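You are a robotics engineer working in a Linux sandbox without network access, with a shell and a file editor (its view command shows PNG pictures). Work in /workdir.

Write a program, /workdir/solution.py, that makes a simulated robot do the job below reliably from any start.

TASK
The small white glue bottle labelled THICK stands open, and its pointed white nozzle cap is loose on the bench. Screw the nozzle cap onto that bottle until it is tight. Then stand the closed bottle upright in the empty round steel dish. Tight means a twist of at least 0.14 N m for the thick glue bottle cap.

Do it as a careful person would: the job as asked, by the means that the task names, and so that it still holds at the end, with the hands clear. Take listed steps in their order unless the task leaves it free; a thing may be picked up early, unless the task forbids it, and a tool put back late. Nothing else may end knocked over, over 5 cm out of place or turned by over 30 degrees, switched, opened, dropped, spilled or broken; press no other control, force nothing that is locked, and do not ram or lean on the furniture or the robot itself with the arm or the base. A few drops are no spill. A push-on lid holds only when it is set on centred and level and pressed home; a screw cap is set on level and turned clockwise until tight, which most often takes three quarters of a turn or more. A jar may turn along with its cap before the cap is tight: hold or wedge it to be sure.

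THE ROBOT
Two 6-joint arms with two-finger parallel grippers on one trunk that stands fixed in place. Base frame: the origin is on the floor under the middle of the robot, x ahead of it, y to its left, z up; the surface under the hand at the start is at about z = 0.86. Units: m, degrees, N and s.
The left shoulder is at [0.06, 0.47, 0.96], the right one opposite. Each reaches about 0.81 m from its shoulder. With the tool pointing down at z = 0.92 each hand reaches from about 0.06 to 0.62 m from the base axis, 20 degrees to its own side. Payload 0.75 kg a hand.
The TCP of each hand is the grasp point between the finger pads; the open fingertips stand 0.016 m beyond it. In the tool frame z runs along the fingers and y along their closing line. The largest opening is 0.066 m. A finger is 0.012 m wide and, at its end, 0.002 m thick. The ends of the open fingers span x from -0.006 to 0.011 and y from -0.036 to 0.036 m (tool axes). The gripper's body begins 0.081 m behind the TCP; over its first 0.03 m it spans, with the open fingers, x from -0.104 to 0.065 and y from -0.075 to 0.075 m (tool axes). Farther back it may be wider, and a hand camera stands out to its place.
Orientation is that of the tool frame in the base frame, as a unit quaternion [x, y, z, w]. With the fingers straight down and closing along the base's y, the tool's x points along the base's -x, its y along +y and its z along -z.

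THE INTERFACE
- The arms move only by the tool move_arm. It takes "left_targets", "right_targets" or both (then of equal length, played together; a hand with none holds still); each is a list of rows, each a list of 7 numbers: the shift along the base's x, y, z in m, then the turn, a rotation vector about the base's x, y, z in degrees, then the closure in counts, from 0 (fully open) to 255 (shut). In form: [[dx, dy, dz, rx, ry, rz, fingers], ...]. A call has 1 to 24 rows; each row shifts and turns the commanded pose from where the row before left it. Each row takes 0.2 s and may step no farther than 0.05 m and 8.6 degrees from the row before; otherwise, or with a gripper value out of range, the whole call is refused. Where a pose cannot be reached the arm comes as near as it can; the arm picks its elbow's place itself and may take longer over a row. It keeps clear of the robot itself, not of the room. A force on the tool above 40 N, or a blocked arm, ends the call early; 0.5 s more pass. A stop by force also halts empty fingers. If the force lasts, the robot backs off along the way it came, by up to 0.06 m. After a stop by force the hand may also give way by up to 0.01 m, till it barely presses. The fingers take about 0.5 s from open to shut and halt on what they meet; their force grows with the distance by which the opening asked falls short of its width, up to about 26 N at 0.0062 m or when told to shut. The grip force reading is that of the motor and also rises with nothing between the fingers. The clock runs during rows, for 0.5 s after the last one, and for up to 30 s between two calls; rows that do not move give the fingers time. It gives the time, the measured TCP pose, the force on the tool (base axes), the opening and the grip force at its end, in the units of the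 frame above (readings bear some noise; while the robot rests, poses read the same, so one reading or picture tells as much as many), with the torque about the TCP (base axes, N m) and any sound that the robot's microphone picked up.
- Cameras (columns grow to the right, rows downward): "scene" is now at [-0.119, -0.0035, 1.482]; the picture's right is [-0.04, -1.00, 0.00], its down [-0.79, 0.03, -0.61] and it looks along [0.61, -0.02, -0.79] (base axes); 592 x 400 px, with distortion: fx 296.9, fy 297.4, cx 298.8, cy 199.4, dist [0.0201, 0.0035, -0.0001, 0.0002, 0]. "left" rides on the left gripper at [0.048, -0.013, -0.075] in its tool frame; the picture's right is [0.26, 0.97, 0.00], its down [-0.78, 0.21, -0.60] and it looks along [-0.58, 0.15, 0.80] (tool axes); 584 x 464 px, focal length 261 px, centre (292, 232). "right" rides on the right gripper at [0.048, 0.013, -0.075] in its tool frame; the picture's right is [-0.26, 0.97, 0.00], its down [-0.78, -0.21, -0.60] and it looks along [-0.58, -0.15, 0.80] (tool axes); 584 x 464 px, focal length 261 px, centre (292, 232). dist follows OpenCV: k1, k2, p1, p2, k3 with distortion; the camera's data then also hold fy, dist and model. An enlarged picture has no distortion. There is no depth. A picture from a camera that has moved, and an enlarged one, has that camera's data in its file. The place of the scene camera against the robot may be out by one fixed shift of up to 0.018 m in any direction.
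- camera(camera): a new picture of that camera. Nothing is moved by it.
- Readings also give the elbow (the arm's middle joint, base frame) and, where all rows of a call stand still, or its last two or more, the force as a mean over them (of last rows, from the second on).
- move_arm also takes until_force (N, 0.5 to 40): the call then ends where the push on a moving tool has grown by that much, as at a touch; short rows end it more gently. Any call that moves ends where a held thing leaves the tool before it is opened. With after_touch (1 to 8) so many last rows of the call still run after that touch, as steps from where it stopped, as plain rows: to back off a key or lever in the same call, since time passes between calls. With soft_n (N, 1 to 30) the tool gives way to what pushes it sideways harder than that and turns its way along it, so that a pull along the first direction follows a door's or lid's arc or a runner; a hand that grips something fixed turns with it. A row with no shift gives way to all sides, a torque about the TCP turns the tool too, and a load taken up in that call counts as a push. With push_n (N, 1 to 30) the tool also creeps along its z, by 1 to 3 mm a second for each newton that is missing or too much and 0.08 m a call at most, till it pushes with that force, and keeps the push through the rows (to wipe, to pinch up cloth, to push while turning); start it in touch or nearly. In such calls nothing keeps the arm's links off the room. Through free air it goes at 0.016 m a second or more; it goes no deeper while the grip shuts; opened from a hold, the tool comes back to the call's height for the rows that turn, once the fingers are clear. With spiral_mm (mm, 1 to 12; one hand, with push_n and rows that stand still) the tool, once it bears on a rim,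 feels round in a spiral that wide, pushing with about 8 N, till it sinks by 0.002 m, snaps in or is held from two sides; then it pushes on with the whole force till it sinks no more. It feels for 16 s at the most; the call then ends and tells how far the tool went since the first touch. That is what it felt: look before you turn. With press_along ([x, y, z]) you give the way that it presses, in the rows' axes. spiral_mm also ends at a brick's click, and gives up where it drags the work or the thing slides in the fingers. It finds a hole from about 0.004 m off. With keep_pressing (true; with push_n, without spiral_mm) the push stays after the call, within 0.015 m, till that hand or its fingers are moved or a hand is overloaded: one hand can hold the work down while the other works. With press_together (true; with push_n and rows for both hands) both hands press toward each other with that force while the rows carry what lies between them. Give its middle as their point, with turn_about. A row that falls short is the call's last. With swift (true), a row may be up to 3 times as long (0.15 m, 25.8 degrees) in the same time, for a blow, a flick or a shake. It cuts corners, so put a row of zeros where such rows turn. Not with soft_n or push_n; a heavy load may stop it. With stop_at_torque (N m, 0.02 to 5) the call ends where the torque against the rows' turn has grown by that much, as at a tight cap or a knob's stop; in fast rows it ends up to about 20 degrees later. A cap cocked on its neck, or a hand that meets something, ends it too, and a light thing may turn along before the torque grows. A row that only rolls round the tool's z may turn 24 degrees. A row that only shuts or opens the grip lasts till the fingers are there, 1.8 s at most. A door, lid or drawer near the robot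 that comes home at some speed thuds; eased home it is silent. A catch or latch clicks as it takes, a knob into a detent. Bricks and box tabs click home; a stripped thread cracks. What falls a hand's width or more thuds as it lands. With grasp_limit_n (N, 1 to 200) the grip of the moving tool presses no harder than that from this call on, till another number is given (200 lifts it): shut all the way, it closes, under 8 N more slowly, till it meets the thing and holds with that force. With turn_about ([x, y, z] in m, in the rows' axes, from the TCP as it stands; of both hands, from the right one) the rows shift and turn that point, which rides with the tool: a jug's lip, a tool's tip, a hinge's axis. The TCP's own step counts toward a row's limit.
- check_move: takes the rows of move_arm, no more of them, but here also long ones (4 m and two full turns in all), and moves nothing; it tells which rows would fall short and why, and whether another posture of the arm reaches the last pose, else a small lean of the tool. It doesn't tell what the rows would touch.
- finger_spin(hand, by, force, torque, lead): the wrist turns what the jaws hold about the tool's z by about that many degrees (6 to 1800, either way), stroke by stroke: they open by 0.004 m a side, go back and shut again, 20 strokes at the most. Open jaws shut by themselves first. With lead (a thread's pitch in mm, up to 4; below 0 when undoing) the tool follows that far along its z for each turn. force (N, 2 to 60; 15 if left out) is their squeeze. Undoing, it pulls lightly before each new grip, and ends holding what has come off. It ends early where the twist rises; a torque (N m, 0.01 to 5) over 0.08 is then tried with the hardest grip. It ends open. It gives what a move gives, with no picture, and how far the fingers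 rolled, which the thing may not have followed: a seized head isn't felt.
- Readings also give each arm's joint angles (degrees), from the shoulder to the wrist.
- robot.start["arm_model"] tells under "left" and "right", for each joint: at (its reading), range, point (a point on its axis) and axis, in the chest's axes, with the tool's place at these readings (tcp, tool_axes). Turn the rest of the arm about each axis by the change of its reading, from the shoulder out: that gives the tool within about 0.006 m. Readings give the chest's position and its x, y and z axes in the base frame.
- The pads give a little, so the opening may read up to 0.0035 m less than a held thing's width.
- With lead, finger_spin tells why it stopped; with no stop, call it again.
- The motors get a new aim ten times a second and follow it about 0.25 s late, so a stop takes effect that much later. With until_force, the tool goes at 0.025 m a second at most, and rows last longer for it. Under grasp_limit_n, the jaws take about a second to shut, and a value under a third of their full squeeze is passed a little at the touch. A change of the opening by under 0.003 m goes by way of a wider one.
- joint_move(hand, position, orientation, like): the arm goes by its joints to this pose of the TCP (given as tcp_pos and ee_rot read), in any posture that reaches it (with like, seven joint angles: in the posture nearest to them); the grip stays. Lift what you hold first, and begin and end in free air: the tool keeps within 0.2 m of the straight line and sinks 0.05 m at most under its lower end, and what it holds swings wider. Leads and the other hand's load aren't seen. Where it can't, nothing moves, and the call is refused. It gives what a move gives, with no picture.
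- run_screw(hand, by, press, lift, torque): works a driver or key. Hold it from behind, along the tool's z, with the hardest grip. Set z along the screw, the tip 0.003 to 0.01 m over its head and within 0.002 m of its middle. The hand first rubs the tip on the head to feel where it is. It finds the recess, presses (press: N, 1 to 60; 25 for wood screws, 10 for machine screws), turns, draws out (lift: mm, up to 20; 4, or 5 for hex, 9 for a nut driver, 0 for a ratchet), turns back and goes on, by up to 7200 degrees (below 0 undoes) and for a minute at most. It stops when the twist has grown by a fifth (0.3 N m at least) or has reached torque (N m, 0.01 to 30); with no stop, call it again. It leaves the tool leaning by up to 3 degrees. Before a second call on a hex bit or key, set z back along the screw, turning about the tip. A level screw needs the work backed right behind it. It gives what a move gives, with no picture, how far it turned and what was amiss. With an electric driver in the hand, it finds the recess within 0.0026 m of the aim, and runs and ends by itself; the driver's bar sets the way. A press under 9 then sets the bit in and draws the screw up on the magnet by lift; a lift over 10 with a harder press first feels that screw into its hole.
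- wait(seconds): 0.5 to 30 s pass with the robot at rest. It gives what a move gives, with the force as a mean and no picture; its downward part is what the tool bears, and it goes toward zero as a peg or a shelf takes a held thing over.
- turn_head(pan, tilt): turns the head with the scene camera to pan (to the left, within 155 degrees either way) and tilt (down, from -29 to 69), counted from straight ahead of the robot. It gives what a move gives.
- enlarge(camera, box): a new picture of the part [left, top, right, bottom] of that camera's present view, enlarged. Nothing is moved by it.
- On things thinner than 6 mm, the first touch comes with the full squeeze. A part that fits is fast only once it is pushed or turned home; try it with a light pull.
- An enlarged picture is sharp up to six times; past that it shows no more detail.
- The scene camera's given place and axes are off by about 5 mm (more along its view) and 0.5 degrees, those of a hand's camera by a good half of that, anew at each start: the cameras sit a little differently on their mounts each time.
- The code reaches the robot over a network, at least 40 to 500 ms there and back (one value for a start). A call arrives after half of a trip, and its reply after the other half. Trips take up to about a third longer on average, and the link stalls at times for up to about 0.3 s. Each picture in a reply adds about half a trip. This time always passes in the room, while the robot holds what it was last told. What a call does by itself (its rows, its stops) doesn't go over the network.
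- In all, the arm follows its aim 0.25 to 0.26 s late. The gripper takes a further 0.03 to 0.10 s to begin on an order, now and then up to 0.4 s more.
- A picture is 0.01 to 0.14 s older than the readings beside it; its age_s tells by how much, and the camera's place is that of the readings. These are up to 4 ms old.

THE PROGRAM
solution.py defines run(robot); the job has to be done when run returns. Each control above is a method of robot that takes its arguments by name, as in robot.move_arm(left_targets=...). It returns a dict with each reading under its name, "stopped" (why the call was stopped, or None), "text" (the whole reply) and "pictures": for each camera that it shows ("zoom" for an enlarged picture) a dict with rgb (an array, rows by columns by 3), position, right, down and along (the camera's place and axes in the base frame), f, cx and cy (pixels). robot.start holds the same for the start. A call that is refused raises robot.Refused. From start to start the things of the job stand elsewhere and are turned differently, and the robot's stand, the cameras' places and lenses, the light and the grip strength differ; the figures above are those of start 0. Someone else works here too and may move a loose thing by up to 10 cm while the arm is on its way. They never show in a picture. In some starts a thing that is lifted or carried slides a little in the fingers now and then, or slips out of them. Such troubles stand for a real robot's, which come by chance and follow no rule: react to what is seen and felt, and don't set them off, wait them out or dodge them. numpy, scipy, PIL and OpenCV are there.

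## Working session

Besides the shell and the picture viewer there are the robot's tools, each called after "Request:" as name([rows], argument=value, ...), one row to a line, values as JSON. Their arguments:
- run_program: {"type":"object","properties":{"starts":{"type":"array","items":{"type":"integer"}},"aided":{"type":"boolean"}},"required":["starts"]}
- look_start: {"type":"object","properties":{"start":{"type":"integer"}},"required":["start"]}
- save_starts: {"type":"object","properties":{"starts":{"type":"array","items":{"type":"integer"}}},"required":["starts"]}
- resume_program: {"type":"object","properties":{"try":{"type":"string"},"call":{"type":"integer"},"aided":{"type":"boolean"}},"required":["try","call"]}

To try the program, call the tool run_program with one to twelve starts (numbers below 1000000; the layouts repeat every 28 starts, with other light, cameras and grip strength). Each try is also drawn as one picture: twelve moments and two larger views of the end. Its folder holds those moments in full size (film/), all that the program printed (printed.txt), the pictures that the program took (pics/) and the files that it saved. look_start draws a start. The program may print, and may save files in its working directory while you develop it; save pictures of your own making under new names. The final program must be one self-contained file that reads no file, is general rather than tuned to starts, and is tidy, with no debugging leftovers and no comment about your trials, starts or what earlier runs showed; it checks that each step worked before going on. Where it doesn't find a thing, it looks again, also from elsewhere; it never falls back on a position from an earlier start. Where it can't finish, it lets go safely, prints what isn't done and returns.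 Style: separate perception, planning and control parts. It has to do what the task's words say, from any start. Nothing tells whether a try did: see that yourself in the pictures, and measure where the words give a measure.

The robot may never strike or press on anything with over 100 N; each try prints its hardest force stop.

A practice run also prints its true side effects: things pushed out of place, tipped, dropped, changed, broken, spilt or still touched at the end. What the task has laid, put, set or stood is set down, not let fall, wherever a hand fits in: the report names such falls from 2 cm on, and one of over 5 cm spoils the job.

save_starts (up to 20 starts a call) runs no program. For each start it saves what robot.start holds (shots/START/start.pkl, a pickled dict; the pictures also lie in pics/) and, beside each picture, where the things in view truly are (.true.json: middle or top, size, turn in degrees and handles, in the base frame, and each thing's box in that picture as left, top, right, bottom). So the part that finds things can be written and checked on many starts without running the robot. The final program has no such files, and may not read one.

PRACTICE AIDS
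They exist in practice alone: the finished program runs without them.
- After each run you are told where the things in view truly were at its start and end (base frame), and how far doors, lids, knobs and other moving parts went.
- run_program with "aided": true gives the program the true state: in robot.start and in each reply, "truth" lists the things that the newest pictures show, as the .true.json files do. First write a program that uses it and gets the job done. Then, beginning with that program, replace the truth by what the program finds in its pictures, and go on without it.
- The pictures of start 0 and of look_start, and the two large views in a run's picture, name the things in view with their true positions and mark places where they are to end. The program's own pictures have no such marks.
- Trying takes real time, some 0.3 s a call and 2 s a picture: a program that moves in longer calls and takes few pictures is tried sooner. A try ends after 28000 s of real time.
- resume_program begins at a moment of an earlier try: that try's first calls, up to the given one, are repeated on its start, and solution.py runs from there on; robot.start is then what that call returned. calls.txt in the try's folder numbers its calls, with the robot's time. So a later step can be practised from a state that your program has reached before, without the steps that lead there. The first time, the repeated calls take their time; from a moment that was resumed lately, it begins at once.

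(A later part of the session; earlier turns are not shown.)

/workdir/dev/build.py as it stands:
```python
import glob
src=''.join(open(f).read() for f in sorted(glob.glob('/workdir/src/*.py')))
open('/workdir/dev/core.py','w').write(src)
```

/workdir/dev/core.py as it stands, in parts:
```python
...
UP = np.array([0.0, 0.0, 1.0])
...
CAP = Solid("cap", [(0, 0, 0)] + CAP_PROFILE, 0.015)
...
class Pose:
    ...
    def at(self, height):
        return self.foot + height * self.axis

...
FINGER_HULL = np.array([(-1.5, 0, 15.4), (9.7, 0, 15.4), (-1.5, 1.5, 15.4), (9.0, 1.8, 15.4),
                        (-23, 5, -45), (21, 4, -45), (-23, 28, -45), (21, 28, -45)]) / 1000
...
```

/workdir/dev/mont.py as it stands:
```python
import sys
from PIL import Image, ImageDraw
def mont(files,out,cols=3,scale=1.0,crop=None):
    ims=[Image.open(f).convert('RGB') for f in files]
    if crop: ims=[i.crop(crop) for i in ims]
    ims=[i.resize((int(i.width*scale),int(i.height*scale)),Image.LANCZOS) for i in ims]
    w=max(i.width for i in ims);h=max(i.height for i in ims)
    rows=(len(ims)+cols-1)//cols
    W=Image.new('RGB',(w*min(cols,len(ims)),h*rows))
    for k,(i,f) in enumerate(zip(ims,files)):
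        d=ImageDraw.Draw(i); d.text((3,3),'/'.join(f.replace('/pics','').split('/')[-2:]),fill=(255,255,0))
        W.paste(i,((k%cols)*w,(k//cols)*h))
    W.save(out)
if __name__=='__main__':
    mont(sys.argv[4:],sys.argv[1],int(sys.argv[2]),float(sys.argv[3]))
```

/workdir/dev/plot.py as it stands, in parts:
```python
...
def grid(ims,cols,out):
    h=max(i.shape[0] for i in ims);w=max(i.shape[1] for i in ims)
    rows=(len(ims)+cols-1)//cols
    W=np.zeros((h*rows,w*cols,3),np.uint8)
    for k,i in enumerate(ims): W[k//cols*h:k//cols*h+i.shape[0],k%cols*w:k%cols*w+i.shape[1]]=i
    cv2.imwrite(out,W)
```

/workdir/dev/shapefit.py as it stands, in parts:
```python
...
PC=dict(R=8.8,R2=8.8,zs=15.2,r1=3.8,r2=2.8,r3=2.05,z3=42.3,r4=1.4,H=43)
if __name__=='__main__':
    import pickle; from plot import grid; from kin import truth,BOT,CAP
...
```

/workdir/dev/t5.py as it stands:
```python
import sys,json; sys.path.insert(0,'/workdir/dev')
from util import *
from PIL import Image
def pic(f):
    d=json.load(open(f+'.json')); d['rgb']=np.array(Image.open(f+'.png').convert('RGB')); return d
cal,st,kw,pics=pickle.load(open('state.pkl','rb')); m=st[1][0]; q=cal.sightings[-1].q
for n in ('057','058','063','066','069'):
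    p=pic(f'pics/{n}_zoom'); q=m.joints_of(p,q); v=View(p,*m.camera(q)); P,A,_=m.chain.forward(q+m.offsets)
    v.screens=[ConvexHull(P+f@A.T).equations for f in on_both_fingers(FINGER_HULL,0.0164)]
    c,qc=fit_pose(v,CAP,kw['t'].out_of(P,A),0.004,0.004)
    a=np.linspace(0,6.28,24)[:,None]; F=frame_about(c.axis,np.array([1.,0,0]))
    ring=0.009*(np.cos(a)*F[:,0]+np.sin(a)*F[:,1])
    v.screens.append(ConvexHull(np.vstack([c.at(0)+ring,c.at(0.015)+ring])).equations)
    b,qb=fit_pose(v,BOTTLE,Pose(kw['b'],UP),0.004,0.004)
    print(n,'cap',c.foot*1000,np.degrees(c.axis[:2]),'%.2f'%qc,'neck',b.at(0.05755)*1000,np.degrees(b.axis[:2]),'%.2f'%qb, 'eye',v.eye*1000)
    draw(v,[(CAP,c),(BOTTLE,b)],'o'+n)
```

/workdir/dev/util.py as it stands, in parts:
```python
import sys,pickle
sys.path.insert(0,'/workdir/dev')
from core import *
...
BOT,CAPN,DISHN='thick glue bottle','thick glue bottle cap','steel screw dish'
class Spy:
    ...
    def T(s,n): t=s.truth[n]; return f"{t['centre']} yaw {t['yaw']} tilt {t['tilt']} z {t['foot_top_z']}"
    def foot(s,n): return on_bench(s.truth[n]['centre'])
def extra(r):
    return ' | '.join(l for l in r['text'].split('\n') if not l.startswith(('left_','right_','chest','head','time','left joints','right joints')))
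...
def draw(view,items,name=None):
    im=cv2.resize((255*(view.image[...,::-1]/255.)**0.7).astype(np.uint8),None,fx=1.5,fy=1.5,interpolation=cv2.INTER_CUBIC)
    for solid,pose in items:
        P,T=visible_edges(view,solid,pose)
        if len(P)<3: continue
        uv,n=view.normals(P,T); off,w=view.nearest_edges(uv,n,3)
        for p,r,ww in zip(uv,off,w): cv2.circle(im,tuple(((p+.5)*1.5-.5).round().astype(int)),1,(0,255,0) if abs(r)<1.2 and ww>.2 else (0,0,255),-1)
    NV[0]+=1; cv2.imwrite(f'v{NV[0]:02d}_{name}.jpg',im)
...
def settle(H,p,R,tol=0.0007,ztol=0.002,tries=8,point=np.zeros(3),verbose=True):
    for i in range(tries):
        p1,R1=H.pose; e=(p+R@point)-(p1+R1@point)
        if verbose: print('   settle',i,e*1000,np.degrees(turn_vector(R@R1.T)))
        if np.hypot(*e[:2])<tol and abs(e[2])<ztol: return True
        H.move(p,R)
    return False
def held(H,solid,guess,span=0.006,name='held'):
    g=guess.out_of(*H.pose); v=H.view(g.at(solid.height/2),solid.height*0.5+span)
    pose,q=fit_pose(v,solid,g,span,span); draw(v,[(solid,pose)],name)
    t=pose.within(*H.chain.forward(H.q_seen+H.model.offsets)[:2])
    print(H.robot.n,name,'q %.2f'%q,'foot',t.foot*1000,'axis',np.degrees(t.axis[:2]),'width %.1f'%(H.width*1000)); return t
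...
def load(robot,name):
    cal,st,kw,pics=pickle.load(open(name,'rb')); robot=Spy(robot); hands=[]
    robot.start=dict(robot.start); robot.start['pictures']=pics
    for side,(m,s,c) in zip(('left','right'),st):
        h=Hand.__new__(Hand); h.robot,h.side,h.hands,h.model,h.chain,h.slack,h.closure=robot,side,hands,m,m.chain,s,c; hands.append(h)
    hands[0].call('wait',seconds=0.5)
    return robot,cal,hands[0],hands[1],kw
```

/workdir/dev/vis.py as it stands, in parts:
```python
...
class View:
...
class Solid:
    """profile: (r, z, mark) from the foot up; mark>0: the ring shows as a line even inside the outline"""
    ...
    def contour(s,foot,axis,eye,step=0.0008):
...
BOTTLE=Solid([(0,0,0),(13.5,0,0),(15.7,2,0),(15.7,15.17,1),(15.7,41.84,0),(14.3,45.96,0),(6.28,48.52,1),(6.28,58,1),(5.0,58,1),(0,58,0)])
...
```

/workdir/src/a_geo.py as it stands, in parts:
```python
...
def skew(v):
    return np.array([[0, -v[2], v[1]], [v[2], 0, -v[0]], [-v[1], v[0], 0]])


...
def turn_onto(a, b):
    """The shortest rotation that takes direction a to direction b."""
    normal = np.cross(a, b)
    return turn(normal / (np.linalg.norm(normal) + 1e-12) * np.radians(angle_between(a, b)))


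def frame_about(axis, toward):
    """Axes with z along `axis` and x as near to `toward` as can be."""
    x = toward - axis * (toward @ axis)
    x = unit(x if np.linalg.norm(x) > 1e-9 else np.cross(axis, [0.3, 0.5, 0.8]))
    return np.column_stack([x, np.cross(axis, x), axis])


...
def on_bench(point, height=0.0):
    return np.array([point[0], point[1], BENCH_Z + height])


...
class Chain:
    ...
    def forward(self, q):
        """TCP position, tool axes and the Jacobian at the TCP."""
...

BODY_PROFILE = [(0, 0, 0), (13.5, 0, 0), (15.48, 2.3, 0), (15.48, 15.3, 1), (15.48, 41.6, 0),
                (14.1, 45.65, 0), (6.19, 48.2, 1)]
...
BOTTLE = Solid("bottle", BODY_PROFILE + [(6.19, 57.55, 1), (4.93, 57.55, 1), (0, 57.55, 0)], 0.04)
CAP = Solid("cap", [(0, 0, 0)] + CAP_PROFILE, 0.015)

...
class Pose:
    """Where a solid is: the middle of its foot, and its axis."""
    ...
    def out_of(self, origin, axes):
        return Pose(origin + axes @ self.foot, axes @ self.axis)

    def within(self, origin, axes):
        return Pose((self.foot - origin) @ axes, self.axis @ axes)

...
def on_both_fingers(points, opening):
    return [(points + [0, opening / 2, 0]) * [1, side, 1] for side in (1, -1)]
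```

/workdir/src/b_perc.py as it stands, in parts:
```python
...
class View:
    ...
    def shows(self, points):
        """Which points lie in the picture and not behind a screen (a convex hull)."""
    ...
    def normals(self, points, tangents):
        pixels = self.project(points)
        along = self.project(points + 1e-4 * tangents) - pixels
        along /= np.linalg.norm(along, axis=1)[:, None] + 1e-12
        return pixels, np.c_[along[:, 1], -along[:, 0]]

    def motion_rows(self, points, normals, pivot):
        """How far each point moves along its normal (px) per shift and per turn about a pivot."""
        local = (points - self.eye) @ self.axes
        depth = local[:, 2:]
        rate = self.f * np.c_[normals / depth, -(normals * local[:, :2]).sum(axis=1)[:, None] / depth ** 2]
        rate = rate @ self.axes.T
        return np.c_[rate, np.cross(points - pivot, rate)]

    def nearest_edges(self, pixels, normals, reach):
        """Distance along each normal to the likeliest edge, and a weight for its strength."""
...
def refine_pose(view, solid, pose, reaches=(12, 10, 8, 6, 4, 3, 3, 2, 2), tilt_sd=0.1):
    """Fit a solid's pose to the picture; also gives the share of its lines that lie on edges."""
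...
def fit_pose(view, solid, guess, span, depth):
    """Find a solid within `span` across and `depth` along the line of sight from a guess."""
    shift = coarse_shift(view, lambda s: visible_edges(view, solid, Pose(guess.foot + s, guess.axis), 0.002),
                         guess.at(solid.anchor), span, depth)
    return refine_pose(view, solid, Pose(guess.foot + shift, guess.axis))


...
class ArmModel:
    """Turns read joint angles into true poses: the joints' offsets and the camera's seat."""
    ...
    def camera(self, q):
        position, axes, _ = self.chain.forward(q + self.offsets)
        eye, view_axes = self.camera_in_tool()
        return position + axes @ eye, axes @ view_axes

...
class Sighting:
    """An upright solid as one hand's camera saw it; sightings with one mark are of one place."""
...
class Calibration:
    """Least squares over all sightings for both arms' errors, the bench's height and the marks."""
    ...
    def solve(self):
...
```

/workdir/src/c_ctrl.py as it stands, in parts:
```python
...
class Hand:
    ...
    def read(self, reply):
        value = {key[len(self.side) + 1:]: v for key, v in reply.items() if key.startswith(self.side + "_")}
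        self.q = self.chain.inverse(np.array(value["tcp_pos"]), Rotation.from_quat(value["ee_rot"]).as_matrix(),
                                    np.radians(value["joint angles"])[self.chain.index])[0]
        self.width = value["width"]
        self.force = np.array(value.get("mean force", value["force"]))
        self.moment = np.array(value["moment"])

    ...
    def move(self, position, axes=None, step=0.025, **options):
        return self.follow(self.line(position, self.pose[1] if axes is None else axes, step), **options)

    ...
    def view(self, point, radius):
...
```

```bash
cd /workdir && sed -n 1,142p dev/vis.py | grep -n "def \|class " && cat > dev/bundle.py <<'EOF'
import sys,pickle; sys.path.insert(0,'/workdir/dev')
from util import *
from plot import grid
import vis
def mkb(p): return [(0,0,0),(p['r0'],0,0),(p['R'],p['z1'],0),(p['R'],p['zb'],1),(p['R'],p['zs'],0),(p['rs'],p['zs2'],0),(p['rn'],p['zn'],1),(p['rn'],p['H'],1),(p['ri'],p['H'],1),(0,p['H'],0)]
PB=dict(r0=13.5,R=15.48,z1=2.3,zb=15.3,zs=41.6,rs=14.1,zs2=45.65,rn=6.19,zn=48.2,H=57.55,ri=4.93)
def mkc(p): return [(0,0,0),(p['R'],0,0),(p['R2'],p['zs'],1),(p['r1'],p['zs'],1),(p['r2'],26,0),(p['r3'],p['z3'],0),(p['r4'],p['H'],0),(0,p['H'],0)]
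PC=dict(R=8.92,R2=8.85,zs=14.9,r1=4.04,r2=2.87,r3=2.28,z3=41.62,r4=1.59,H=43)
def main(runs,rise_sd=0.0003):
    mk={BOT:mkb,CAPN:mkc}; par={BOT:dict(PB),CAPN:dict(PC)}
    names=[(n,k) for n in par for k in par[n]]; m=len(names)
    models=[];obs=[];marks=[];key={}
    for r in runs:
        model,log=pickle.load(open(f'/workdir/runs/{r}/views.pkl','rb')); models.append(model)
        for o in log:
            if o['name'] not in par: continue
            S=CAP if o['name']==CAPN else BOTTLE
            v=View(o['pic'],*model.camera(o['q'])); P,A,_=model.chain.forward(o['q']+model.offsets)
            scr=[ConvexHull(P+f@A.T).equations for f in on_both_fingers(FINGER_HULL,0.066)]; v.screens=scr
            pose,q=fit_pose(v,S,Pose(o['c'],UP),0.012,0.012)
            if q<0.7: print('drop',r,o['name'],q); continue
            k=(r,o['name'],tuple(o['truth'].round(3)))
            if k not in key: key[k]=len(marks); marks.append(pose.foot[:2].copy())
            obs.append(dict(o,v=v,mi=len(models)-1,mark=key[k],pose=pose.within(v.eye,v.axes),S=S))
    # stage 1: pose-based
    for i,model in enumerate(models):
        cal=Calibration([model,ArmModel.__new__(ArmModel)]); cal.models[1].errors=np.zeros(12); cal.models[1].finger_shift=None
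        cal.marks=list(marks); cal.sightings=[Sighting(model,o['q'],o['S'],o['pose'],o['mark']) for o in obs if o['mi']==i]
        cal.solve(); marks=[np.array(x) for x in cal.marks]; print('rise',cal.rise*1000,'cost',cal.cost,len(cal.sightings),np.degrees(model.offsets))
        model.rise=cal.rise
    N=m+13*len(models)+2*len(marks)
    for reach in (14,12,10,8,6,5,4,3,3,2,2,2):
        S={n:vis.Solid(mk[n](par[n])) for n in par}; dS=[]
        for n,k in names:
            S2=vis.Solid(mk[n]({**par[n],k:par[n][k]+1e-2})); dS.append(((S2.r-S[n].r)*100,(S2.z-S[n].z)*100))
        rows=[];offs=[];ws=[]
        for o in obs:
            model=models[o['mi']]; v=o['v']; v.eye,v.axes=model.camera(o['q']); tcp,A,J=model.chain.forward(o['q']+model.offsets)
            v.screens=[ConvexHull(tcp+f@A.T).equations for f in on_both_fingers(FINGER_HULL,0.066)]
            f=on_bench(marks[o['mark']],model.rise); P,T,K=S[o['name']].contour(f,UP,v.eye,0.0006); s=v.shows(P); P,T,K=P[s],T[s],K[s]
            uv,n=v.normals(P,T); off,w=v.nearest_edges(uv,n,reach)
            M=v.motion_rows(P,n,tcp); Me=v.motion_rows(P,n,v.eye)
            B=np.zeros((len(P),N)); a=m+13*o['mi']
            B[:,a:a+6]=-M@J; B[:,a+6:a+9]=-M[:,:3]@A; B[:,a+9:a+12]=-Me[:,3:]@A; B[:,a+12]=M[:,2]
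            c=m+13*len(models)+2*o['mark']; B[:,c:c+2]=M[:,:2]
            rad=(P-f)*[1,1,0]; rad/=np.linalg.norm(rad,axis=1)[:,None]; gr=(M[:,:3]*rad).sum(1); gz=M[:,2]; i=K[:,0].astype(int); t=K[:,1]
            for c,((nn,k),(dr,dz)) in enumerate(zip(names,dS)):
                if nn==o['name']: B[:,c]=gr*(dr[i]*(1-t)+dr[i+1]*t)+gz*(dz[i]*(1-t)+dz[i+1]*t)
            # small free pose noise per view
            rows.append((B,M));offs.append(off);ws.append(w); o['uv'],o['off'],o['w'],o['K']=uv,off,w,K
        nv=len(obs); A_=np.zeros((sum(len(b) for b,_ in rows),N+6*nv)); r0=0
        for j,(B,M) in enumerate(rows): A_[r0:r0+len(B),:N]=B; A_[r0:r0+len(B),N+6*j:N+6*j+6]=M; r0+=len(B)
        off=np.concatenate(offs);w=np.concatenate(ws)
        H0=np.zeros((N+6*nv,)*2); g0=np.zeros(N+6*nv)
        H0[range(m),range(m)]=1.0
        for i,model in enumerate(models):
            a=m+13*i; sd=np.r_[model.PRIOR_SD,rise_sd]; H0[range(a,a+13),range(a,a+13)]=sd**-2.; g0[a:a+13]=-np.r_[model.errors,model.rise]/sd**2
        idx=np.arange(m+13*len(models),N); H0[idx,idx]=1
        idx=np.arange(N,N+6*nv); H0[idx,idx]=np.tile([0.0001]*3+[0.0008]*3,nv)**-2.
        x=np.zeros(N+6*nv)
        for it in range(6):
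            sd=max(0.5,reach*0.6*0.75**it); ww=w/(1+((off-A_@x)/sd)**2)**2/(4*sd*sd)
            H=A_.T@(ww[:,None]*A_)+H0; x=np.linalg.solve(H,A_.T@(ww*off)+g0)
        for c,(n,k) in enumerate(names): par[n][k]+=x[c]
        for i,model in enumerate(models): model.errors+=x[m+13*i:m+13*i+12]; model.rise+=x[m+13*i+12]
        marks=[mm+d for mm,d in zip(marks,x[m+13*len(models):N].reshape(-1,2))]
    sd=np.sqrt(np.diag(np.linalg.inv(H)))
    for n in par: print(n,{k:(round(float(par[n][k]),2),round(float(sd[names.index((n,k))]),2)) for k in par[n]})
    for model in models: print('rise %.2f'%(model.rise*1000),np.degrees(model.offsets),model.errors[6:9]*1000,np.degrees(model.errors[9:]),'finger',model.finger_shift*1000,
        'implied',(-(model.errors[6:9]-skew(np.array([0.004,0,0.008])-model.seat)@model.errors[9:]))*1000)
    print('per view noise',x[N:].reshape(-1,6).std(0)*1000,'inl',np.mean(abs(off-A_@x)<1))
    ims=[]
    for o in obs:
        v=o['v']; im=cv2.resize((255*(v.image[...,::-1]/255.)**0.7).astype(np.uint8),None,fx=2,fy=2,interpolation=cv2.INTER_CUBIC)
        for p,r,ww in zip(o['uv'],o['off'],o['w']): cv2.circle(im,tuple(((p+.5)*2-.5).round().astype(int)),1,(0,255,0) if abs(r)<1.2 and ww>.2 else (0,0,255),-1)
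        c=(o['uv'].mean(0)*2).astype(int); x0,y0=max(0,c[0]-190),max(0,c[1]-300); ims.append(im[y0:y0+600,x0:x0+380])
    pickle.dump((ims,[o['name'] for o in obs],models),open('/tmp/ims.pkl','wb'))
if __name__=='__main__': main(['013_start16','013_start7'],float(sys.argv[1]))
EOF
time python3 dev/bundle.py 0.003
```

```text
3:def unit(v): return v/np.linalg.norm(v)
4:def rotv(v): return Rot.from_rotvec(v).as_matrix()
5:def frame_about(axis,toward):
10:class View:
11:    def __init__(s,pic):
17:    def project(s,X):
20:    def ray(s,uv):
22:    def sample(s,uv,img=None):
26:class Solid:
28:    def __init__(s,profile):
32:    def hides(s,P,eye):
37:    def contour(s,foot,axis,eye,step=0.0008):
62:def image_normals(view,P,T):
67:def edge_profiles(view,uv,n,reach,gap=1.0,along=1.5):
77:def find_edges(view,uv,n,reach,gap=1.0):
88:def pose_rows(view,P,n,pivot):
93:def refine(view,solid,foot,axis,reaches=(8,6,4,3,3,2,2),tilt_sd=0.1):
110:def gradients(view,sigma):
117:def edge_score(view,G,uv,n):
122:def search(view,solid,foot,axis,span=0.02,depth=0.02,sigma=2.0):
135:def overlay(view,info,scale=2):
rise -4.145877141482634 cost 105.96758733559687 19 [-0.06  0.5   0.19  4.06  2.17 -0.79]
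rise -1.6973993713734354 cost 105.16125625293463 21 [-0.12  0.28 -0.26  1.09  1.73 -2.43]
thick glue bottle {'r0': (12.87, 1.0), 'R': (15.43, 0.01), 'z1': (2.38, 0.13), 'zb': (15.5, 0.12), 'zs': (41.89, 0.13), 'rs': (13.98, 0.03), 'zs2': (46.04, 0.12), 'rn': (6.22, 0.01), 'zn': (48.53, 0.12), 'H': (57.47, 0.12), 'ri': (4.89, 0.01)}
thick glue bottle cap {'R': (8.88, 0.02), 'R2': (8.74, 0.01), 'zs': (14.69, 0.05), 'r1': (4.02, 0.01), 'r2': (2.82, 0.02), 'r3': (2.22, 0.02), 'z3': (41.53, 0.12), 'r4': (1.67, 0.09), 'H': (42.64, 0.13)}
rise -1.48 [-0.    0.1   0.41  4.18  2.15 -0.89] [ 0.72 -4.76  1.68] [-0.16  0.24  0.04] finger [-1.17  4.57 -1.84] implied [-1.08  4.55 -1.91]
rise 0.51 [-0.    0.11 -0.34  1.2   1.91 -2.42] [-2.58  0.22 -1.04] [-0.24 -0.19 -0.02] finger [ 3.07 -0.47  0.96] implied [ 2.85 -0.58  1.13]
per view noise [0.07 0.07 0.04 0.4  0.45 0.2 ] inl 0.8262826981293178
real	0m27.010s
user	0m27.503s
sys	0m6.652s
```

```bash
cd /workdir && python3 -c "
import sys,pickle; sys.path.insert(0,'dev')
from util import *; from plot import grid
ims,n,_=pickle.load(open('/tmp/ims.pkl','rb')); print([x[-3:] for x in n])
grid([ims[i] for i in (1,5,7,8,20,26,27,13,15,35)],5,'/tmp/m.png')"
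```

```text
['cap', 'cap', 'cap', 'cap', 'cap', 'cap', 'cap', 'cap', 'cap', 'cap', 'cap', 'cap', 'tle', 'tle', 'tle', 'tle', 'tle', 'tle', 'tle', 'cap', 'cap', 'cap', 'cap', 'cap', 'cap', 'cap', 'cap', 'cap', 'cap', 'cap', 'cap', 'tle', 'tle', 'tle', 'tle', 'tle', 'tle', 'tle', 'tle', 'tle']
```

View /tmp/m.png

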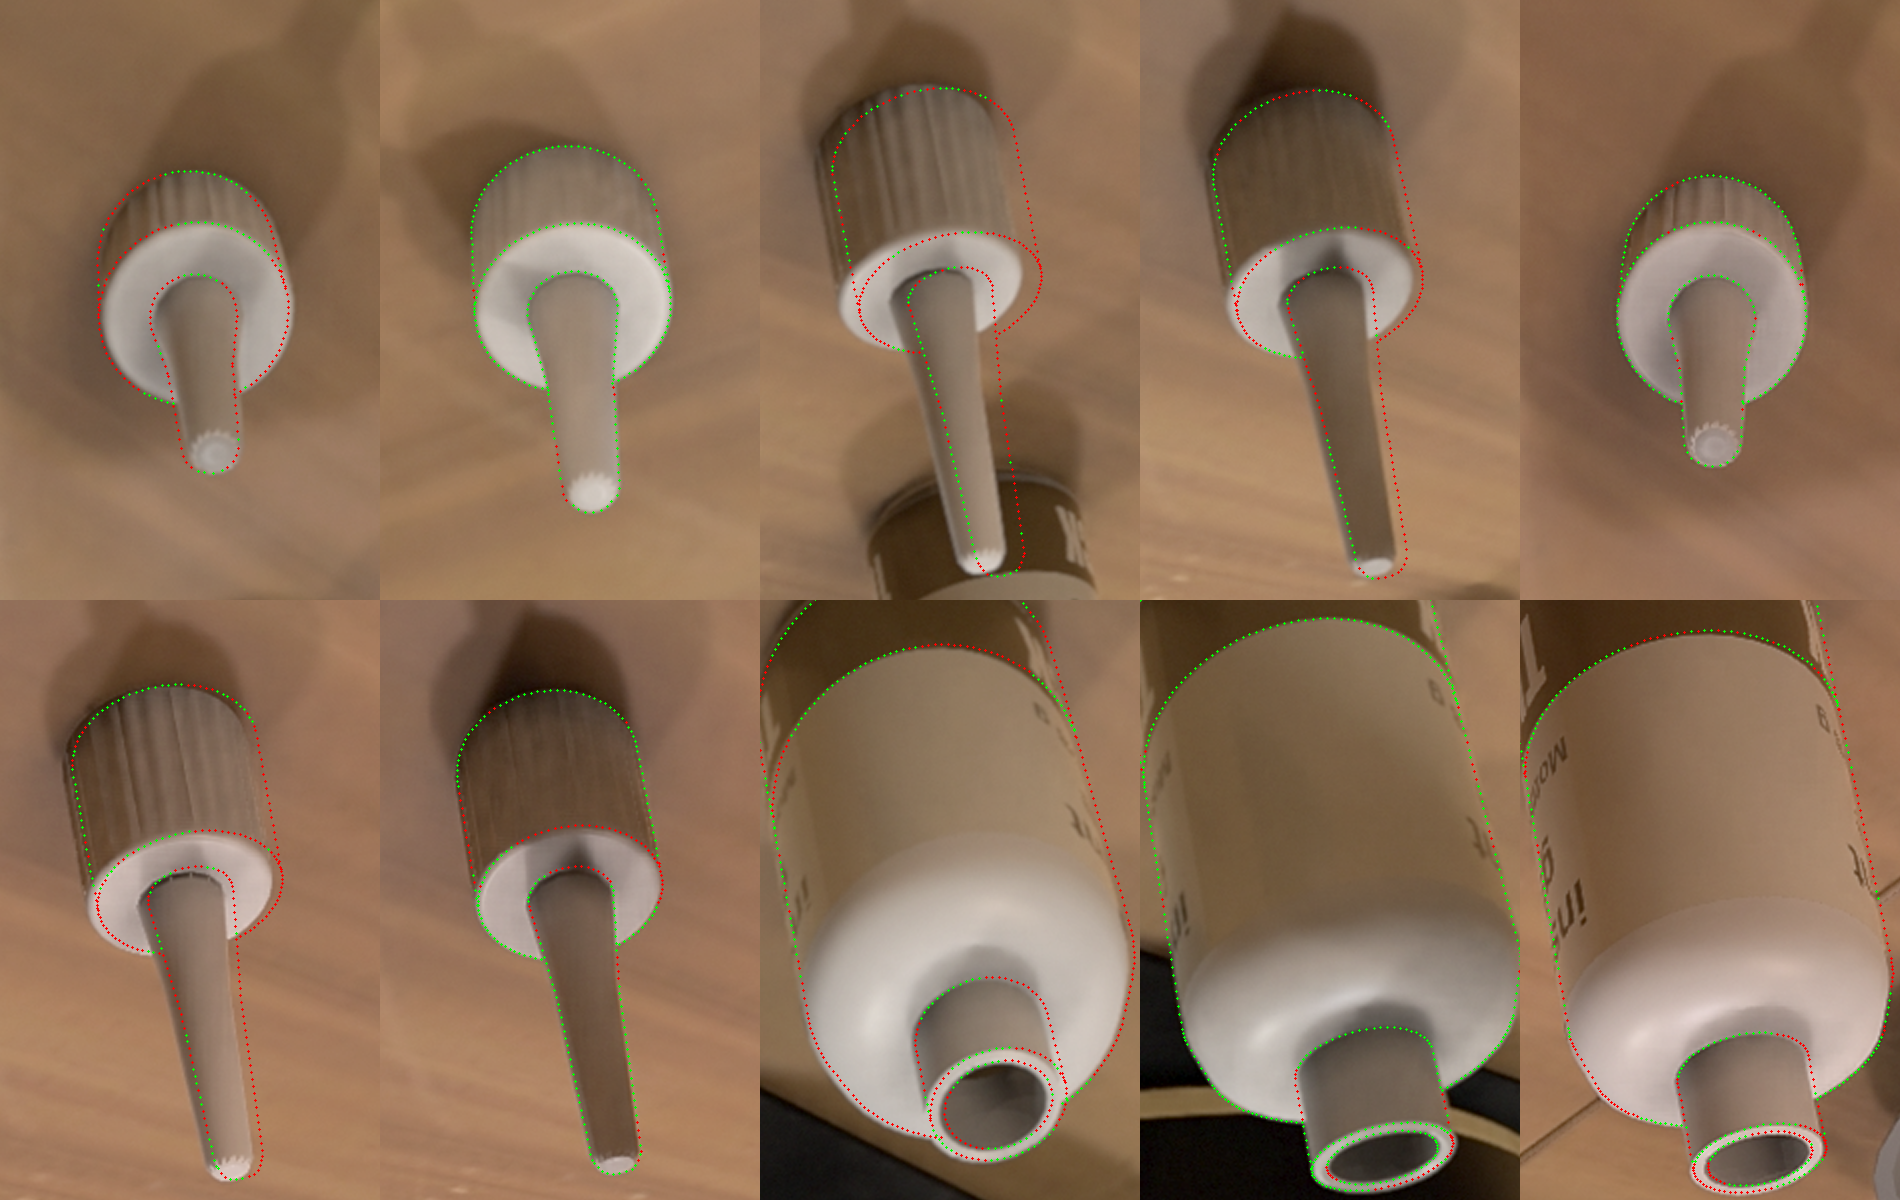

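```bash
cd /workdir && cat > dev/t6.py <<'EOF'
import sys,pickle; sys.path.insert(0,'/workdir/dev')
from util import *
ims,n,models=pickle.load(open('/tmp/ims.pkl','rb'))
CAP2=Solid('cap',[(0,0,0),(8.88,0,0),(8.74,14.69,1),(4.02,14.69,1),(2.82,26,0),(2.22,41.53,0),(1.67,42.64,0),(0,42.64,0)],0.015)
for r,model in zip(['013_start16','013_start7'],models):
    _,log=pickle.load(open(f'/workdir/runs/{r}/views.pkl','rb'))
    for o in log:
        if o['name']==DISHN: continue
        S=CAP2 if o['name']==CAPN else BOTTLE
        v=View(o['pic'],*model.camera(o['q'])); P,A,_=model.chain.forward(o['q']+model.offsets)
        v.screens=[ConvexHull(P+f@A.T).equations for f in on_both_fingers(FINGER_HULL,0.066)]
        pose,q=fit_pose(v,S,Pose(o['c'],UP),0.012,0.012)
        print(S.name[:3],'%.2f'%q,(pose.at(S.anchor)-o['truth']-UP*S.anchor)*1000,np.degrees(pose.axis[:2]),'d %.0f'%(1000*np.linalg.norm(pose.foot-v.eye)),np.degrees(o['q']).round(),o['pic']['age_s'])
EOF
python3 dev/t6.py
```

```text
cap 0.95 [-15.71   9.46  -0.96] [ 0.02 -0.06] d 242 [51. 18. 73. -2. 88. -0.] 0.032
cap 0.96 [-15.95   9.99  -1.29] [ 0.09 -0.23] d 157 [52. 19. 88. -4. 70.  1.] 0.054
cap 0.94 [-15.74   9.31  -0.9 ] [ 0.18 -0.09] d 199 [ 48.  17.  85.  -3.  78. -64.] 0.042
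cap 0.93 [-15.76   9.63  -1.22] [ 0.3  -0.08] d 172 [  51.   19.   84.   -3.   75. -121.] 0.037
cap 0.90 [-15.7    9.35  -0.32] [ 0.1  -0.15] d 257 [ 53.  18.  69.  -6.  91. -59.] 0.036
cap 0.97 [-15.69   9.73  -1.5 ] [0.05 0.12] d 185 [57. 17. 89. -6. 74. 66.] 0.037
cap 0.93 [-15.53   8.93  -1.74] [0.12 0.12] d 228 [ 51. -11. 118.  -3.  41.  -1.] 0.035
cap 0.85 [-14.93   7.87  -1.72] [ 0.09 -0.34] d 176 [ 52. -10. 135.  -6.   8.   2.] 0.031
cap 0.83 [-15.31   8.82  -1.65] [-0.16 -0.37] d 120 [ 51.   4. 124.  -2.  11.  -2.] 0.05
cap 0.91 [-16.06   8.21  -1.6 ] [-0.04 -0.22] d 242 [ 36. -14. 124.  21.  45. -49.] 0.045
cap 0.95 [-15.46   9.83  -1.57] [0.2  0.16] d 176 [ 59.   1. 112. -26.  41.  40.] 0.049
cap 0.99 [-15.5    9.59  -1.65] [ 0.13 -0.01] d 218 [51.  4. 97. -3. 61. -0.] 0.054
bot 0.86 [-18.66  11.66  -1.16] [-0.2   0.07] d 185 [ 56.  54.  24.  -6. 101.  64.] 0.042
bot 0.83 [-17.92  11.23  -1.24] [-0.13 -0.18] d 242 [50. 15. 82. -1. 51. -2.] 0.04
bot 0.82 [-18.28  11.13  -1.12] [-0.25 -0.19] d 186 [ 52.  12. 104.  -5.  17.   1.] 0.045
bot 0.81 [-18.51  11.54  -1.14] [ 0.15 -0.17] d 129 [51. 25. 88. -3. 25. -1.] 0.021
bot 0.81 [-18.51  11.34  -1.78] [ 0.12 -0.05] d 253 [ 41.  11.  93.  15.  49. -39.] 0.043
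bot 0.85 [-18.5   11.49  -0.87] [-0.2  -0.24] d 187 [ 57.  25.  74. -21.  53.  32.] 0.023
bot 0.80 [-18.19  11.62  -1.37] [-0.04 -0.02] d 232 [51. 34. 48. -3. 80.  0.] 0.028
cap 0.97 [-6.43  2.58  0.93] [-0.19  0.12] d 244 [50. 18. 73.  1. 89.  1.] 0.019
cap 0.95 [-6.1   2.59  0.72] [-0.17  0.05] d 155 [50. 20. 88. -2. 71.  2.] 0.024
cap 0.96 [-5.85  2.34  0.92] [-0.09  0.05] d 202 [ 46.  16.  85.   0.  78. -62.] 0.041
cap 0.95 [-5.98  2.35  0.66] [0.09 0.05] d 171 [  50.   20.   85.   -0.   75. -119.] 0.025
cap 0.95 [-6.46  2.27  0.96] [-0.12  0.03] d 262 [ 51.  19.  68.  -3.  92. -58.] 0.026
cap 0.96 [-6.17  2.3   0.72] [-0.21  0.16] d 187 [56. 17. 89. -3. 75. 68.] 0.038
cap 0.95 [-6.31  2.55  0.51] [-0.09  0.13] d 230 [ 50. -11. 119.   0.  42.   0.] 0.033
cap 0.93 [-5.48  1.76  0.6 ] [0.05 0.41] d 175 [ 50.  -9. 135.  -2.   8.   2.] 0.031
cap 0.92 [-6.03  2.29  0.68] [0.86 0.88] d 121 [ 50.   4. 124.   0.  11.   0.] 0.035
cap 0.91 [-6.34  1.91  0.99] [-0.07 -0.17] d 246 [ 35. -14. 124.  23.  46. -47.] 0.036
cap 0.96 [-6.21  2.76  0.64] [-0.12  0.04] d 177 [ 57.   1. 113. -22.  41.  41.] 0.031
cap 0.99 [-6.03  2.62  0.51] [-0.08  0.09] d 220 [50.  4. 97. -0. 62.  1.] 0.033
bot 0.95 [-7.17  2.65  0.57] [-0.28 -0.07] d 160 [57. 46. 41. -2. 91.  2.] 0.045
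bot 0.91 [-6.99  2.72  0.78] [-0.01 -0.1 ] d 222 [ 54.  45.  32.   1. 101. -61.] 0.042
bot 0.92 [-6.97  2.73  0.55] [0.03 0.09] d 178 [  57.   48.   34.   -0.   98. -118.] 0.046
bot 0.94 [-6.77  2.82  0.61] [-0.21 -0.12] d 247 [58. 10. 89. -4. 52.  5.] 0.032
bot 0.83 [-6.62  2.7   0.78] [-0.08  0.11] d 188 [ 57.   8. 110.  -3.  16.   3.] 0.037
bot 0.87 [-6.81  3.04  0.35] [0.35 0.51] d 131 [57. 20. 97.  0. 22.  0.] 0.02
bot 0.88 [-7.17  2.78  0.77] [-0.2 -0.7] d 254 [ 47.   6.  99.  19.  49. -39.] 0.032
bot 0.94 [-7.01  2.51  0.68] [-0.36 -0.13] d 190 [ 63.  20.  84. -19.  50.  35.] 0.024
bot 0.92 [-7.19  2.57  0.6 ] [-0.25 -0.08] d 233 [57. 27. 62. -0. 75.  2.] 0.022
```

```bash
cd /workdir && python3 - <<'EOF'
s=open('src/a_geo.py').read()
a=s.index('BODY_PROFILE ='); b=s.index('CAP = Solid(')
s=s[:a]+'''BODY_PROFILE = [(0, 0, 0), (13.2, 0, 0), (15.45, 2.35, 0), (15.45, 15.4, 1), (15.45, 41.8, 0),
                (14.0, 45.9, 0), (6.21, 48.4, 1)]
CAP_PROFILE = [(8.88, 0, 0), (8.74, 14.69, 1), (4.02, 14.69, 1), (2.82, 26, 0), (2.22, 41.53, 0),
               (1.67, 42.64, 0), (0, 42.64, 0)]
BOTTLE = Solid("bottle", BODY_PROFILE + [(6.21, 57.5, 1), (4.9, 57.5, 1), (0, 57.5, 0)], 0.04)
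'''+s[b:]
open('src/a_geo.py','w').write(s)
EOF
python3 dev/build.py; cd runs/011_start16; python3 /workdir/dev/t5.py; python3 ../../dev/mont.py /tmp/m.png 2 1.0 v0*_o058.jpg v0*_o063.jpg
```

```text
057 cap [385.6  -66.85 931.99] [-0.86  1.42] 0.63 neck [385.11 -64.52 915.15] [ 0.06 -0.06] 0.97 eye [ 394.9  -118.27 1023.86]
058 cap [385.64 -67.51 933.53] [ 0.51 -0.27] 0.85 neck [385.07 -64.41 914.95] [ 0.06 -0.68] 0.97 eye [ 394.9  -118.27 1023.96]
063 cap [385.8  -66.15 920.36] [0.37 1.32] 0.85 neck [385.26 -64.36 915.42] [ 0.04 -0.04] 0.96 eye [ 395.11 -118.   1010.93]
066 cap [387.41 -66.97 914.09] [ 0.1  -0.05] 0.79 neck [385.09 -64.39 915.51] [-0.07 -0.04] 0.96 eye [ 395.77 -117.74 1004.88]
069 cap [387.48 -66.68 913.95] [ 0.07 -0.15] 0.77 neck [385.2  -64.22 915.57] [-0.05  0.07] 0.94 eye [ 395.76 -117.55 1004.68]
```

View /tmp/m.png

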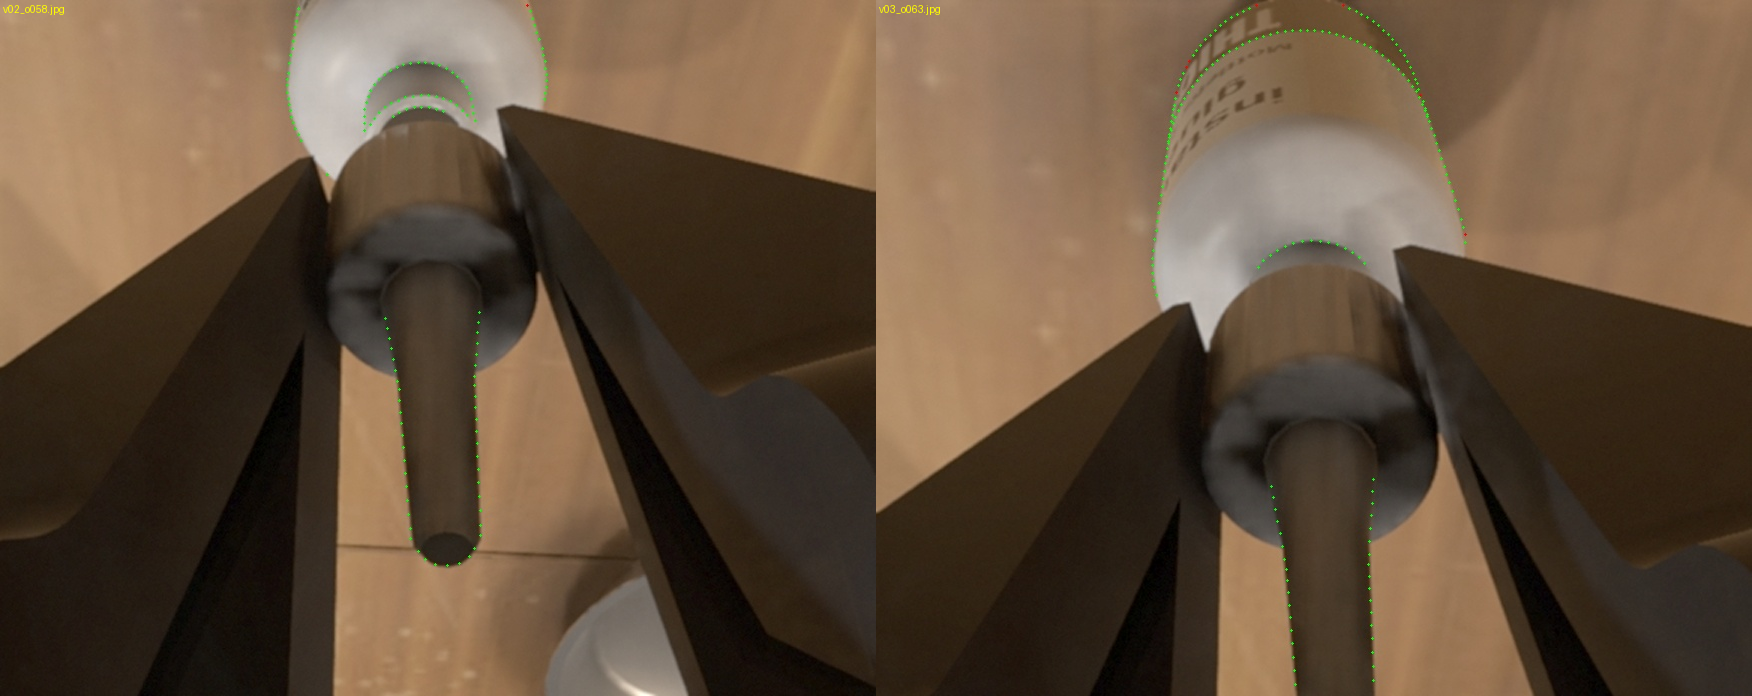

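```bash
cd /workdir
cat >> dev/util.py <<'EOF'
def show(robot,R,tag,cam=True):
    p,A=R.pose
    s=f"{tag} n{robot.n} t{robot.last.get('time')} tcp {p*1000} q6 {np.degrees(R.q[5]):.0f} F {R.force} Mz {R.moment@R.chain.forward(R.q)[1][:,2]:.3f} w {R.width*1000:.1f} | {extra(robot.last)}"
    if cam: robot.camera(camera=R.side)
    print(s); print('     cap',robot.T(CAPN),' bot',robot.T(BOT))
def both(H,t,b,name='both'):
    v=H.view(b+UP*0.055,0.05); P,A,_=H.chain.forward(H.q_seen+H.model.offsets)
    c,qc=refine_pose(v,CAP,t.out_of(P,A),tilt_sd=0.003)
    a=np.linspace(0,6.28,24)[:,None]; F=frame_about(c.axis,np.array([1.,0,0])); ring=0.009*(np.cos(a)*F[:,0]+np.sin(a)*F[:,1])
    draw(v,[(CAP,c)],name+'c')
    v.screens.append(ConvexHull(np.vstack([c.at(0)+ring,c.at(0.015)+ring])).equations)
    bb,qb=fit_pose(v,BOTTLE,Pose(b,UP),0.005,0.004); draw(v,[(BOTTLE,bb)],name+'b')
    t2=c.within(P,A)
    print('   cap-neck',(c.foot-bb.at(0.0575))*1000,'tilts',np.degrees(c.axis[:2]),np.degrees(bb.axis[:2]),'q %.2f %.2f'%(qc,qb),'inhand',t2.foot*1000,'b moved',(bb.foot-b)*1000)
    return t2,bb
EOF
cat > solution.py <<'EOF'
import sys; sys.path.insert(0,'/workdir/dev')
from util import *
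def run(robot):
    robot,cal,L,R,kw=load(robot,'/workdir/runs/010_start16/state.pkl')
    t,b,bm,A=kw['t'],kw['b'],kw['bm'],kw['A']
    t=Pose(np.array([-1.0,0,18])/1000,np.array([0,0,-1.0]))
    t=held(R,CAP,t)
    A2=turn_onto(A@t.axis,UP)@A
    def at(h,d=(0,0)): return b+UP*h-A2@t.foot+np.r_[d,0]/1000
    R.move(at(0.075),A2); t,bb=both(R,t,b); b=bb.at(0.0575)-UP*0.0575
    for d in ((0,0),(1.5,0),(0,1.5),(-1.5,0),(0,-1.5)):
        R.move(at(0.063,d),A2); ok=settle(R,at(0.063,d),A2,point=t.foot,verbose=False,tol=0.0005); print('OFFSET',d,ok); both(R,t,b)
        R.move(at(0.051,d),A2,step=0.004); show(robot,R,'down'); _,bb=both(R,t,b)
        R.move(at(0.07,d),A2,step=0.01); t,bb=both(R,t,b); b=bb.at(0.0575)-UP*0.0575
EOF
```

```text
(no output)
```

Request:
resume_program(try="010_start16", call=37, aided=true)

```text
start 16: the program ran to its end; ended at 109 s after 73 calls; force stops 0; side effects: thick glue/cap is still touched; picture: runs/014_start16/film.png
truly, at the start (base frame, m): thick glue bottle middle [0.401, -0.075, 0.889], turned -176.0 degrees; screw dish top [0.315, 0.068, 0.862], turned -175.0 degrees; steel screw dish middle [0.315, 0.068, 0.869], turned -175.0 degrees; thick glue bottle cap middle [0.35, -0.13, 0.881], turned -90.0 degrees; green battery middle [0.51, -0.135, 0.887], turned -90.0 degrees; black spare pickup middle [0.54, -0.21, 0.873], turned -90.0 degrees; bass thumbwheel middle [0.661, 0.112, 0.971], turned to 0.0 degrees (shut 0.0, open 360.0); soldering iron middle [0.641, -0.335, 0.904], turned 0.0 degrees; pickup selector switch middle [0.6, 0.316, 0.967], turned to -0.0 degrees (shut -22.0, open 22.0); soldering iron stand middle [0.63, -0.335, 0.889], turned -90.0 degrees
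truly, at the end (base frame, m): thick glue bottle middle [0.4, -0.082, 0.932], turned -177.0 degrees; screw dish top [0.315, 0.068, 0.862], turned -175.0 degrees; thick glue bottle cap middle [0.4, -0.082, 0.977], turned -91.0 degrees; green battery middle [0.51, -0.135, 0.887], turned -90.0 degrees; steel screw dish middle [0.315, 0.068, 0.869], turned -175.0 degrees; black spare pickup middle [0.54, -0.21, 0.873], turned -90.0 degrees; tailpiece middle [0.7, -0.01, 0.966], turned to -0.0 degrees (shut 0.0, open 110.0); bass thumbwheel middle [0.661, 0.112, 0.971], turned to 0.0 degrees (shut 0.0, open 360.0); red test probe middle [0.671, -0.236, 0.868], turned 180.0 degrees; soldering iron middle [0.641, -0.335, 0.904], turned 0.0 degrees; black test probe middle [0.665, -0.258, 0.868], turned 180.0 degrees; soldering iron stand middle [0.63, -0.335, 0.889], turned -90.0 degrees; pickup selector switch middle [0.6, 0.316, 0.967], turned to -0.0 degrees (shut -22.0, open 22.0); guitar bridge middle [0.545, 0.485, 0.869], turned -10.0 degrees; green buffing compound bar middle [0.603, 0.432, 0.871], turned -84.0 degrees; red test lead middle [0.811, -0.123, 0.867]
truly, parts that move: bass thumbwheel turns from 0 (shut) to 360 (open) degrees: 0 at the start, 0 to 0 on the way, 0 at the end; pickup selector switch turns from -22 (shut) to 22 (open) degrees: -0 at the start, -0 to -0 on the way, -0 at the end; tailpiece turns from 0 (shut) to 110 (open) degrees: -0 at the start, -0 to -0 on the way, -0 at the end
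False
   cap-neck [ 0.91 -2.52  6.69] tilts [-0.05  0.46] [-0.06  0.02] q 0.85 0.98 inhand [-0.81 -0.05 18.33] b moved [ 0.22  0.22 -0.33]
down n27 t71.1 tcp [387.85 -63.27 932.1 ] q6 -57 F [ 5.6  8.3 11.7] Mz -0.055 w 16.4 | 
     cap [0.404, -0.075, 0.939] yaw -91.0 tilt 1 z [0.917, 0.961]  bot [0.401, -0.074, 0.889] yaw -176.0 tilt 1 z [0.86, 0.918]
   cap-neck [ 2.84  0.16 -2.05] tilts [-0.06 -0.31] [-0.3   0.62] q 0.90 0.94 inhand [-0.92 -0.07 18.51] b moved [ 0.44  0.15 -0.39]
   cap-neck [ 0.99 -3.37  4.62] tilts [0.31 0.97] [-0.24  0.06] q 0.86 0.98 inhand [-0.87 -0.08 18.39] b moved [0.51 0.15 0.05]
OFFSET (0, 1.5) False
   cap-neck [0.99 0.73 5.81] tilts [-0.47  0.28] [0.1  0.12] q 0.90 0.96 inhand [-1.04 -0.09 18.63] b moved [-0.29  0.49 -0.8 ]
down n42 t84.0 tcp [383.22 -62.95 927.57] q6 -57 F [2.6 3.6 6.1] Mz 0.025 w 16.4 | 
     cap [0.4, -0.074, 0.935] yaw -91.0 tilt 1 z [0.913, 0.956]  bot [0.4, -0.074, 0.889] yaw -176.0 tilt 1 z [0.86, 0.919]
   cap-neck [-0.01  0.67 -6.87] tilts [0.18 0.08] [-0.08 -0.45] q 0.86 0.95 inhand [-0.61  0.   18.16] b moved [-1.96  0.59  0.14]
   cap-neck [ 0.11  0.9  -6.86] tilts [-0.12  0.97] [-0.43  0.06] q 0.85 0.94 inhand [-0.71 -0.06 18.24] b moved [ 1.76 -3.24 13.99]
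OFFSET (-1.5, 0) False
   cap-neck [ 0.11  1.14 -7.07] tilts [-0.43  0.38] [-0.7  -0.48] q 0.87 0.96 inhand [-1.   -0.11 18.54] b moved [-0.11 -1.79 12.45]
down n57 t97.0 tcp [383.45 -68.76 938.83] q6 -57 F [4.8 4.7 5.6] Mz 0.007 w 16.4 | 
     cap [0.4, -0.08, 0.946] yaw -91.0 tilt 0 z [0.924, 0.967]  bot [0.4, -0.08, 0.901] yaw -177.0 tilt 0 z [0.872, 0.93]
   cap-neck [ 0.15  1.55 -7.87] tilts [-0.16  0.25] [-0.61 -0.8 ] q 0.90 0.92 inhand [-1.1  -0.11 18.72] b moved [-2.68 -1.55 -1.93]
   cap-neck [-0.23  1.2   5.76] tilts [-0.07  0.07] [-0.08 -1.16] q 0.86 0.51 inhand [-0.86 -0.08 18.36] b moved [-1.77  0.76 11.2 ]
OFFSET (0, -1.5) True
   cap-neck [ 0.01  0.85 -6.5 ] tilts [-0.1   0.05] [-0.27 -0.81] q 0.81 0.95 inhand [-0.75 -0.05 18.29] b moved [-0.03 -2.47 11.8 ]
down n69 t107.3 tcp [385.58 -72.06 951.02] q6 -58 F [4.  6.2 6.2] Mz 0.082 w 16.4 | 
     cap [0.402, -0.083, 0.958] yaw -91.0 tilt 1 z [0.936, 0.98]  bot [0.402, -0.083, 0.913] yaw -177.0 tilt 1 z [0.884, 0.942]
   cap-neck [ 0.12  0.99 -6.96] tilts [-0.58  0.47] [-0.82 -0.46] q 0.92 0.97 inhand [-0.83 -0.08 18.4 ] b moved [ 1.87 -4.7  -1.82]
   cap-neck [-0.02  0.78 -6.48] tilts [-0.03  0.5 ] [-0.21 -0.43] q 0.80 0.95 inhand [-0.66 -0.02 18.19] b moved [-0.57 -3.77 17.35]
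```

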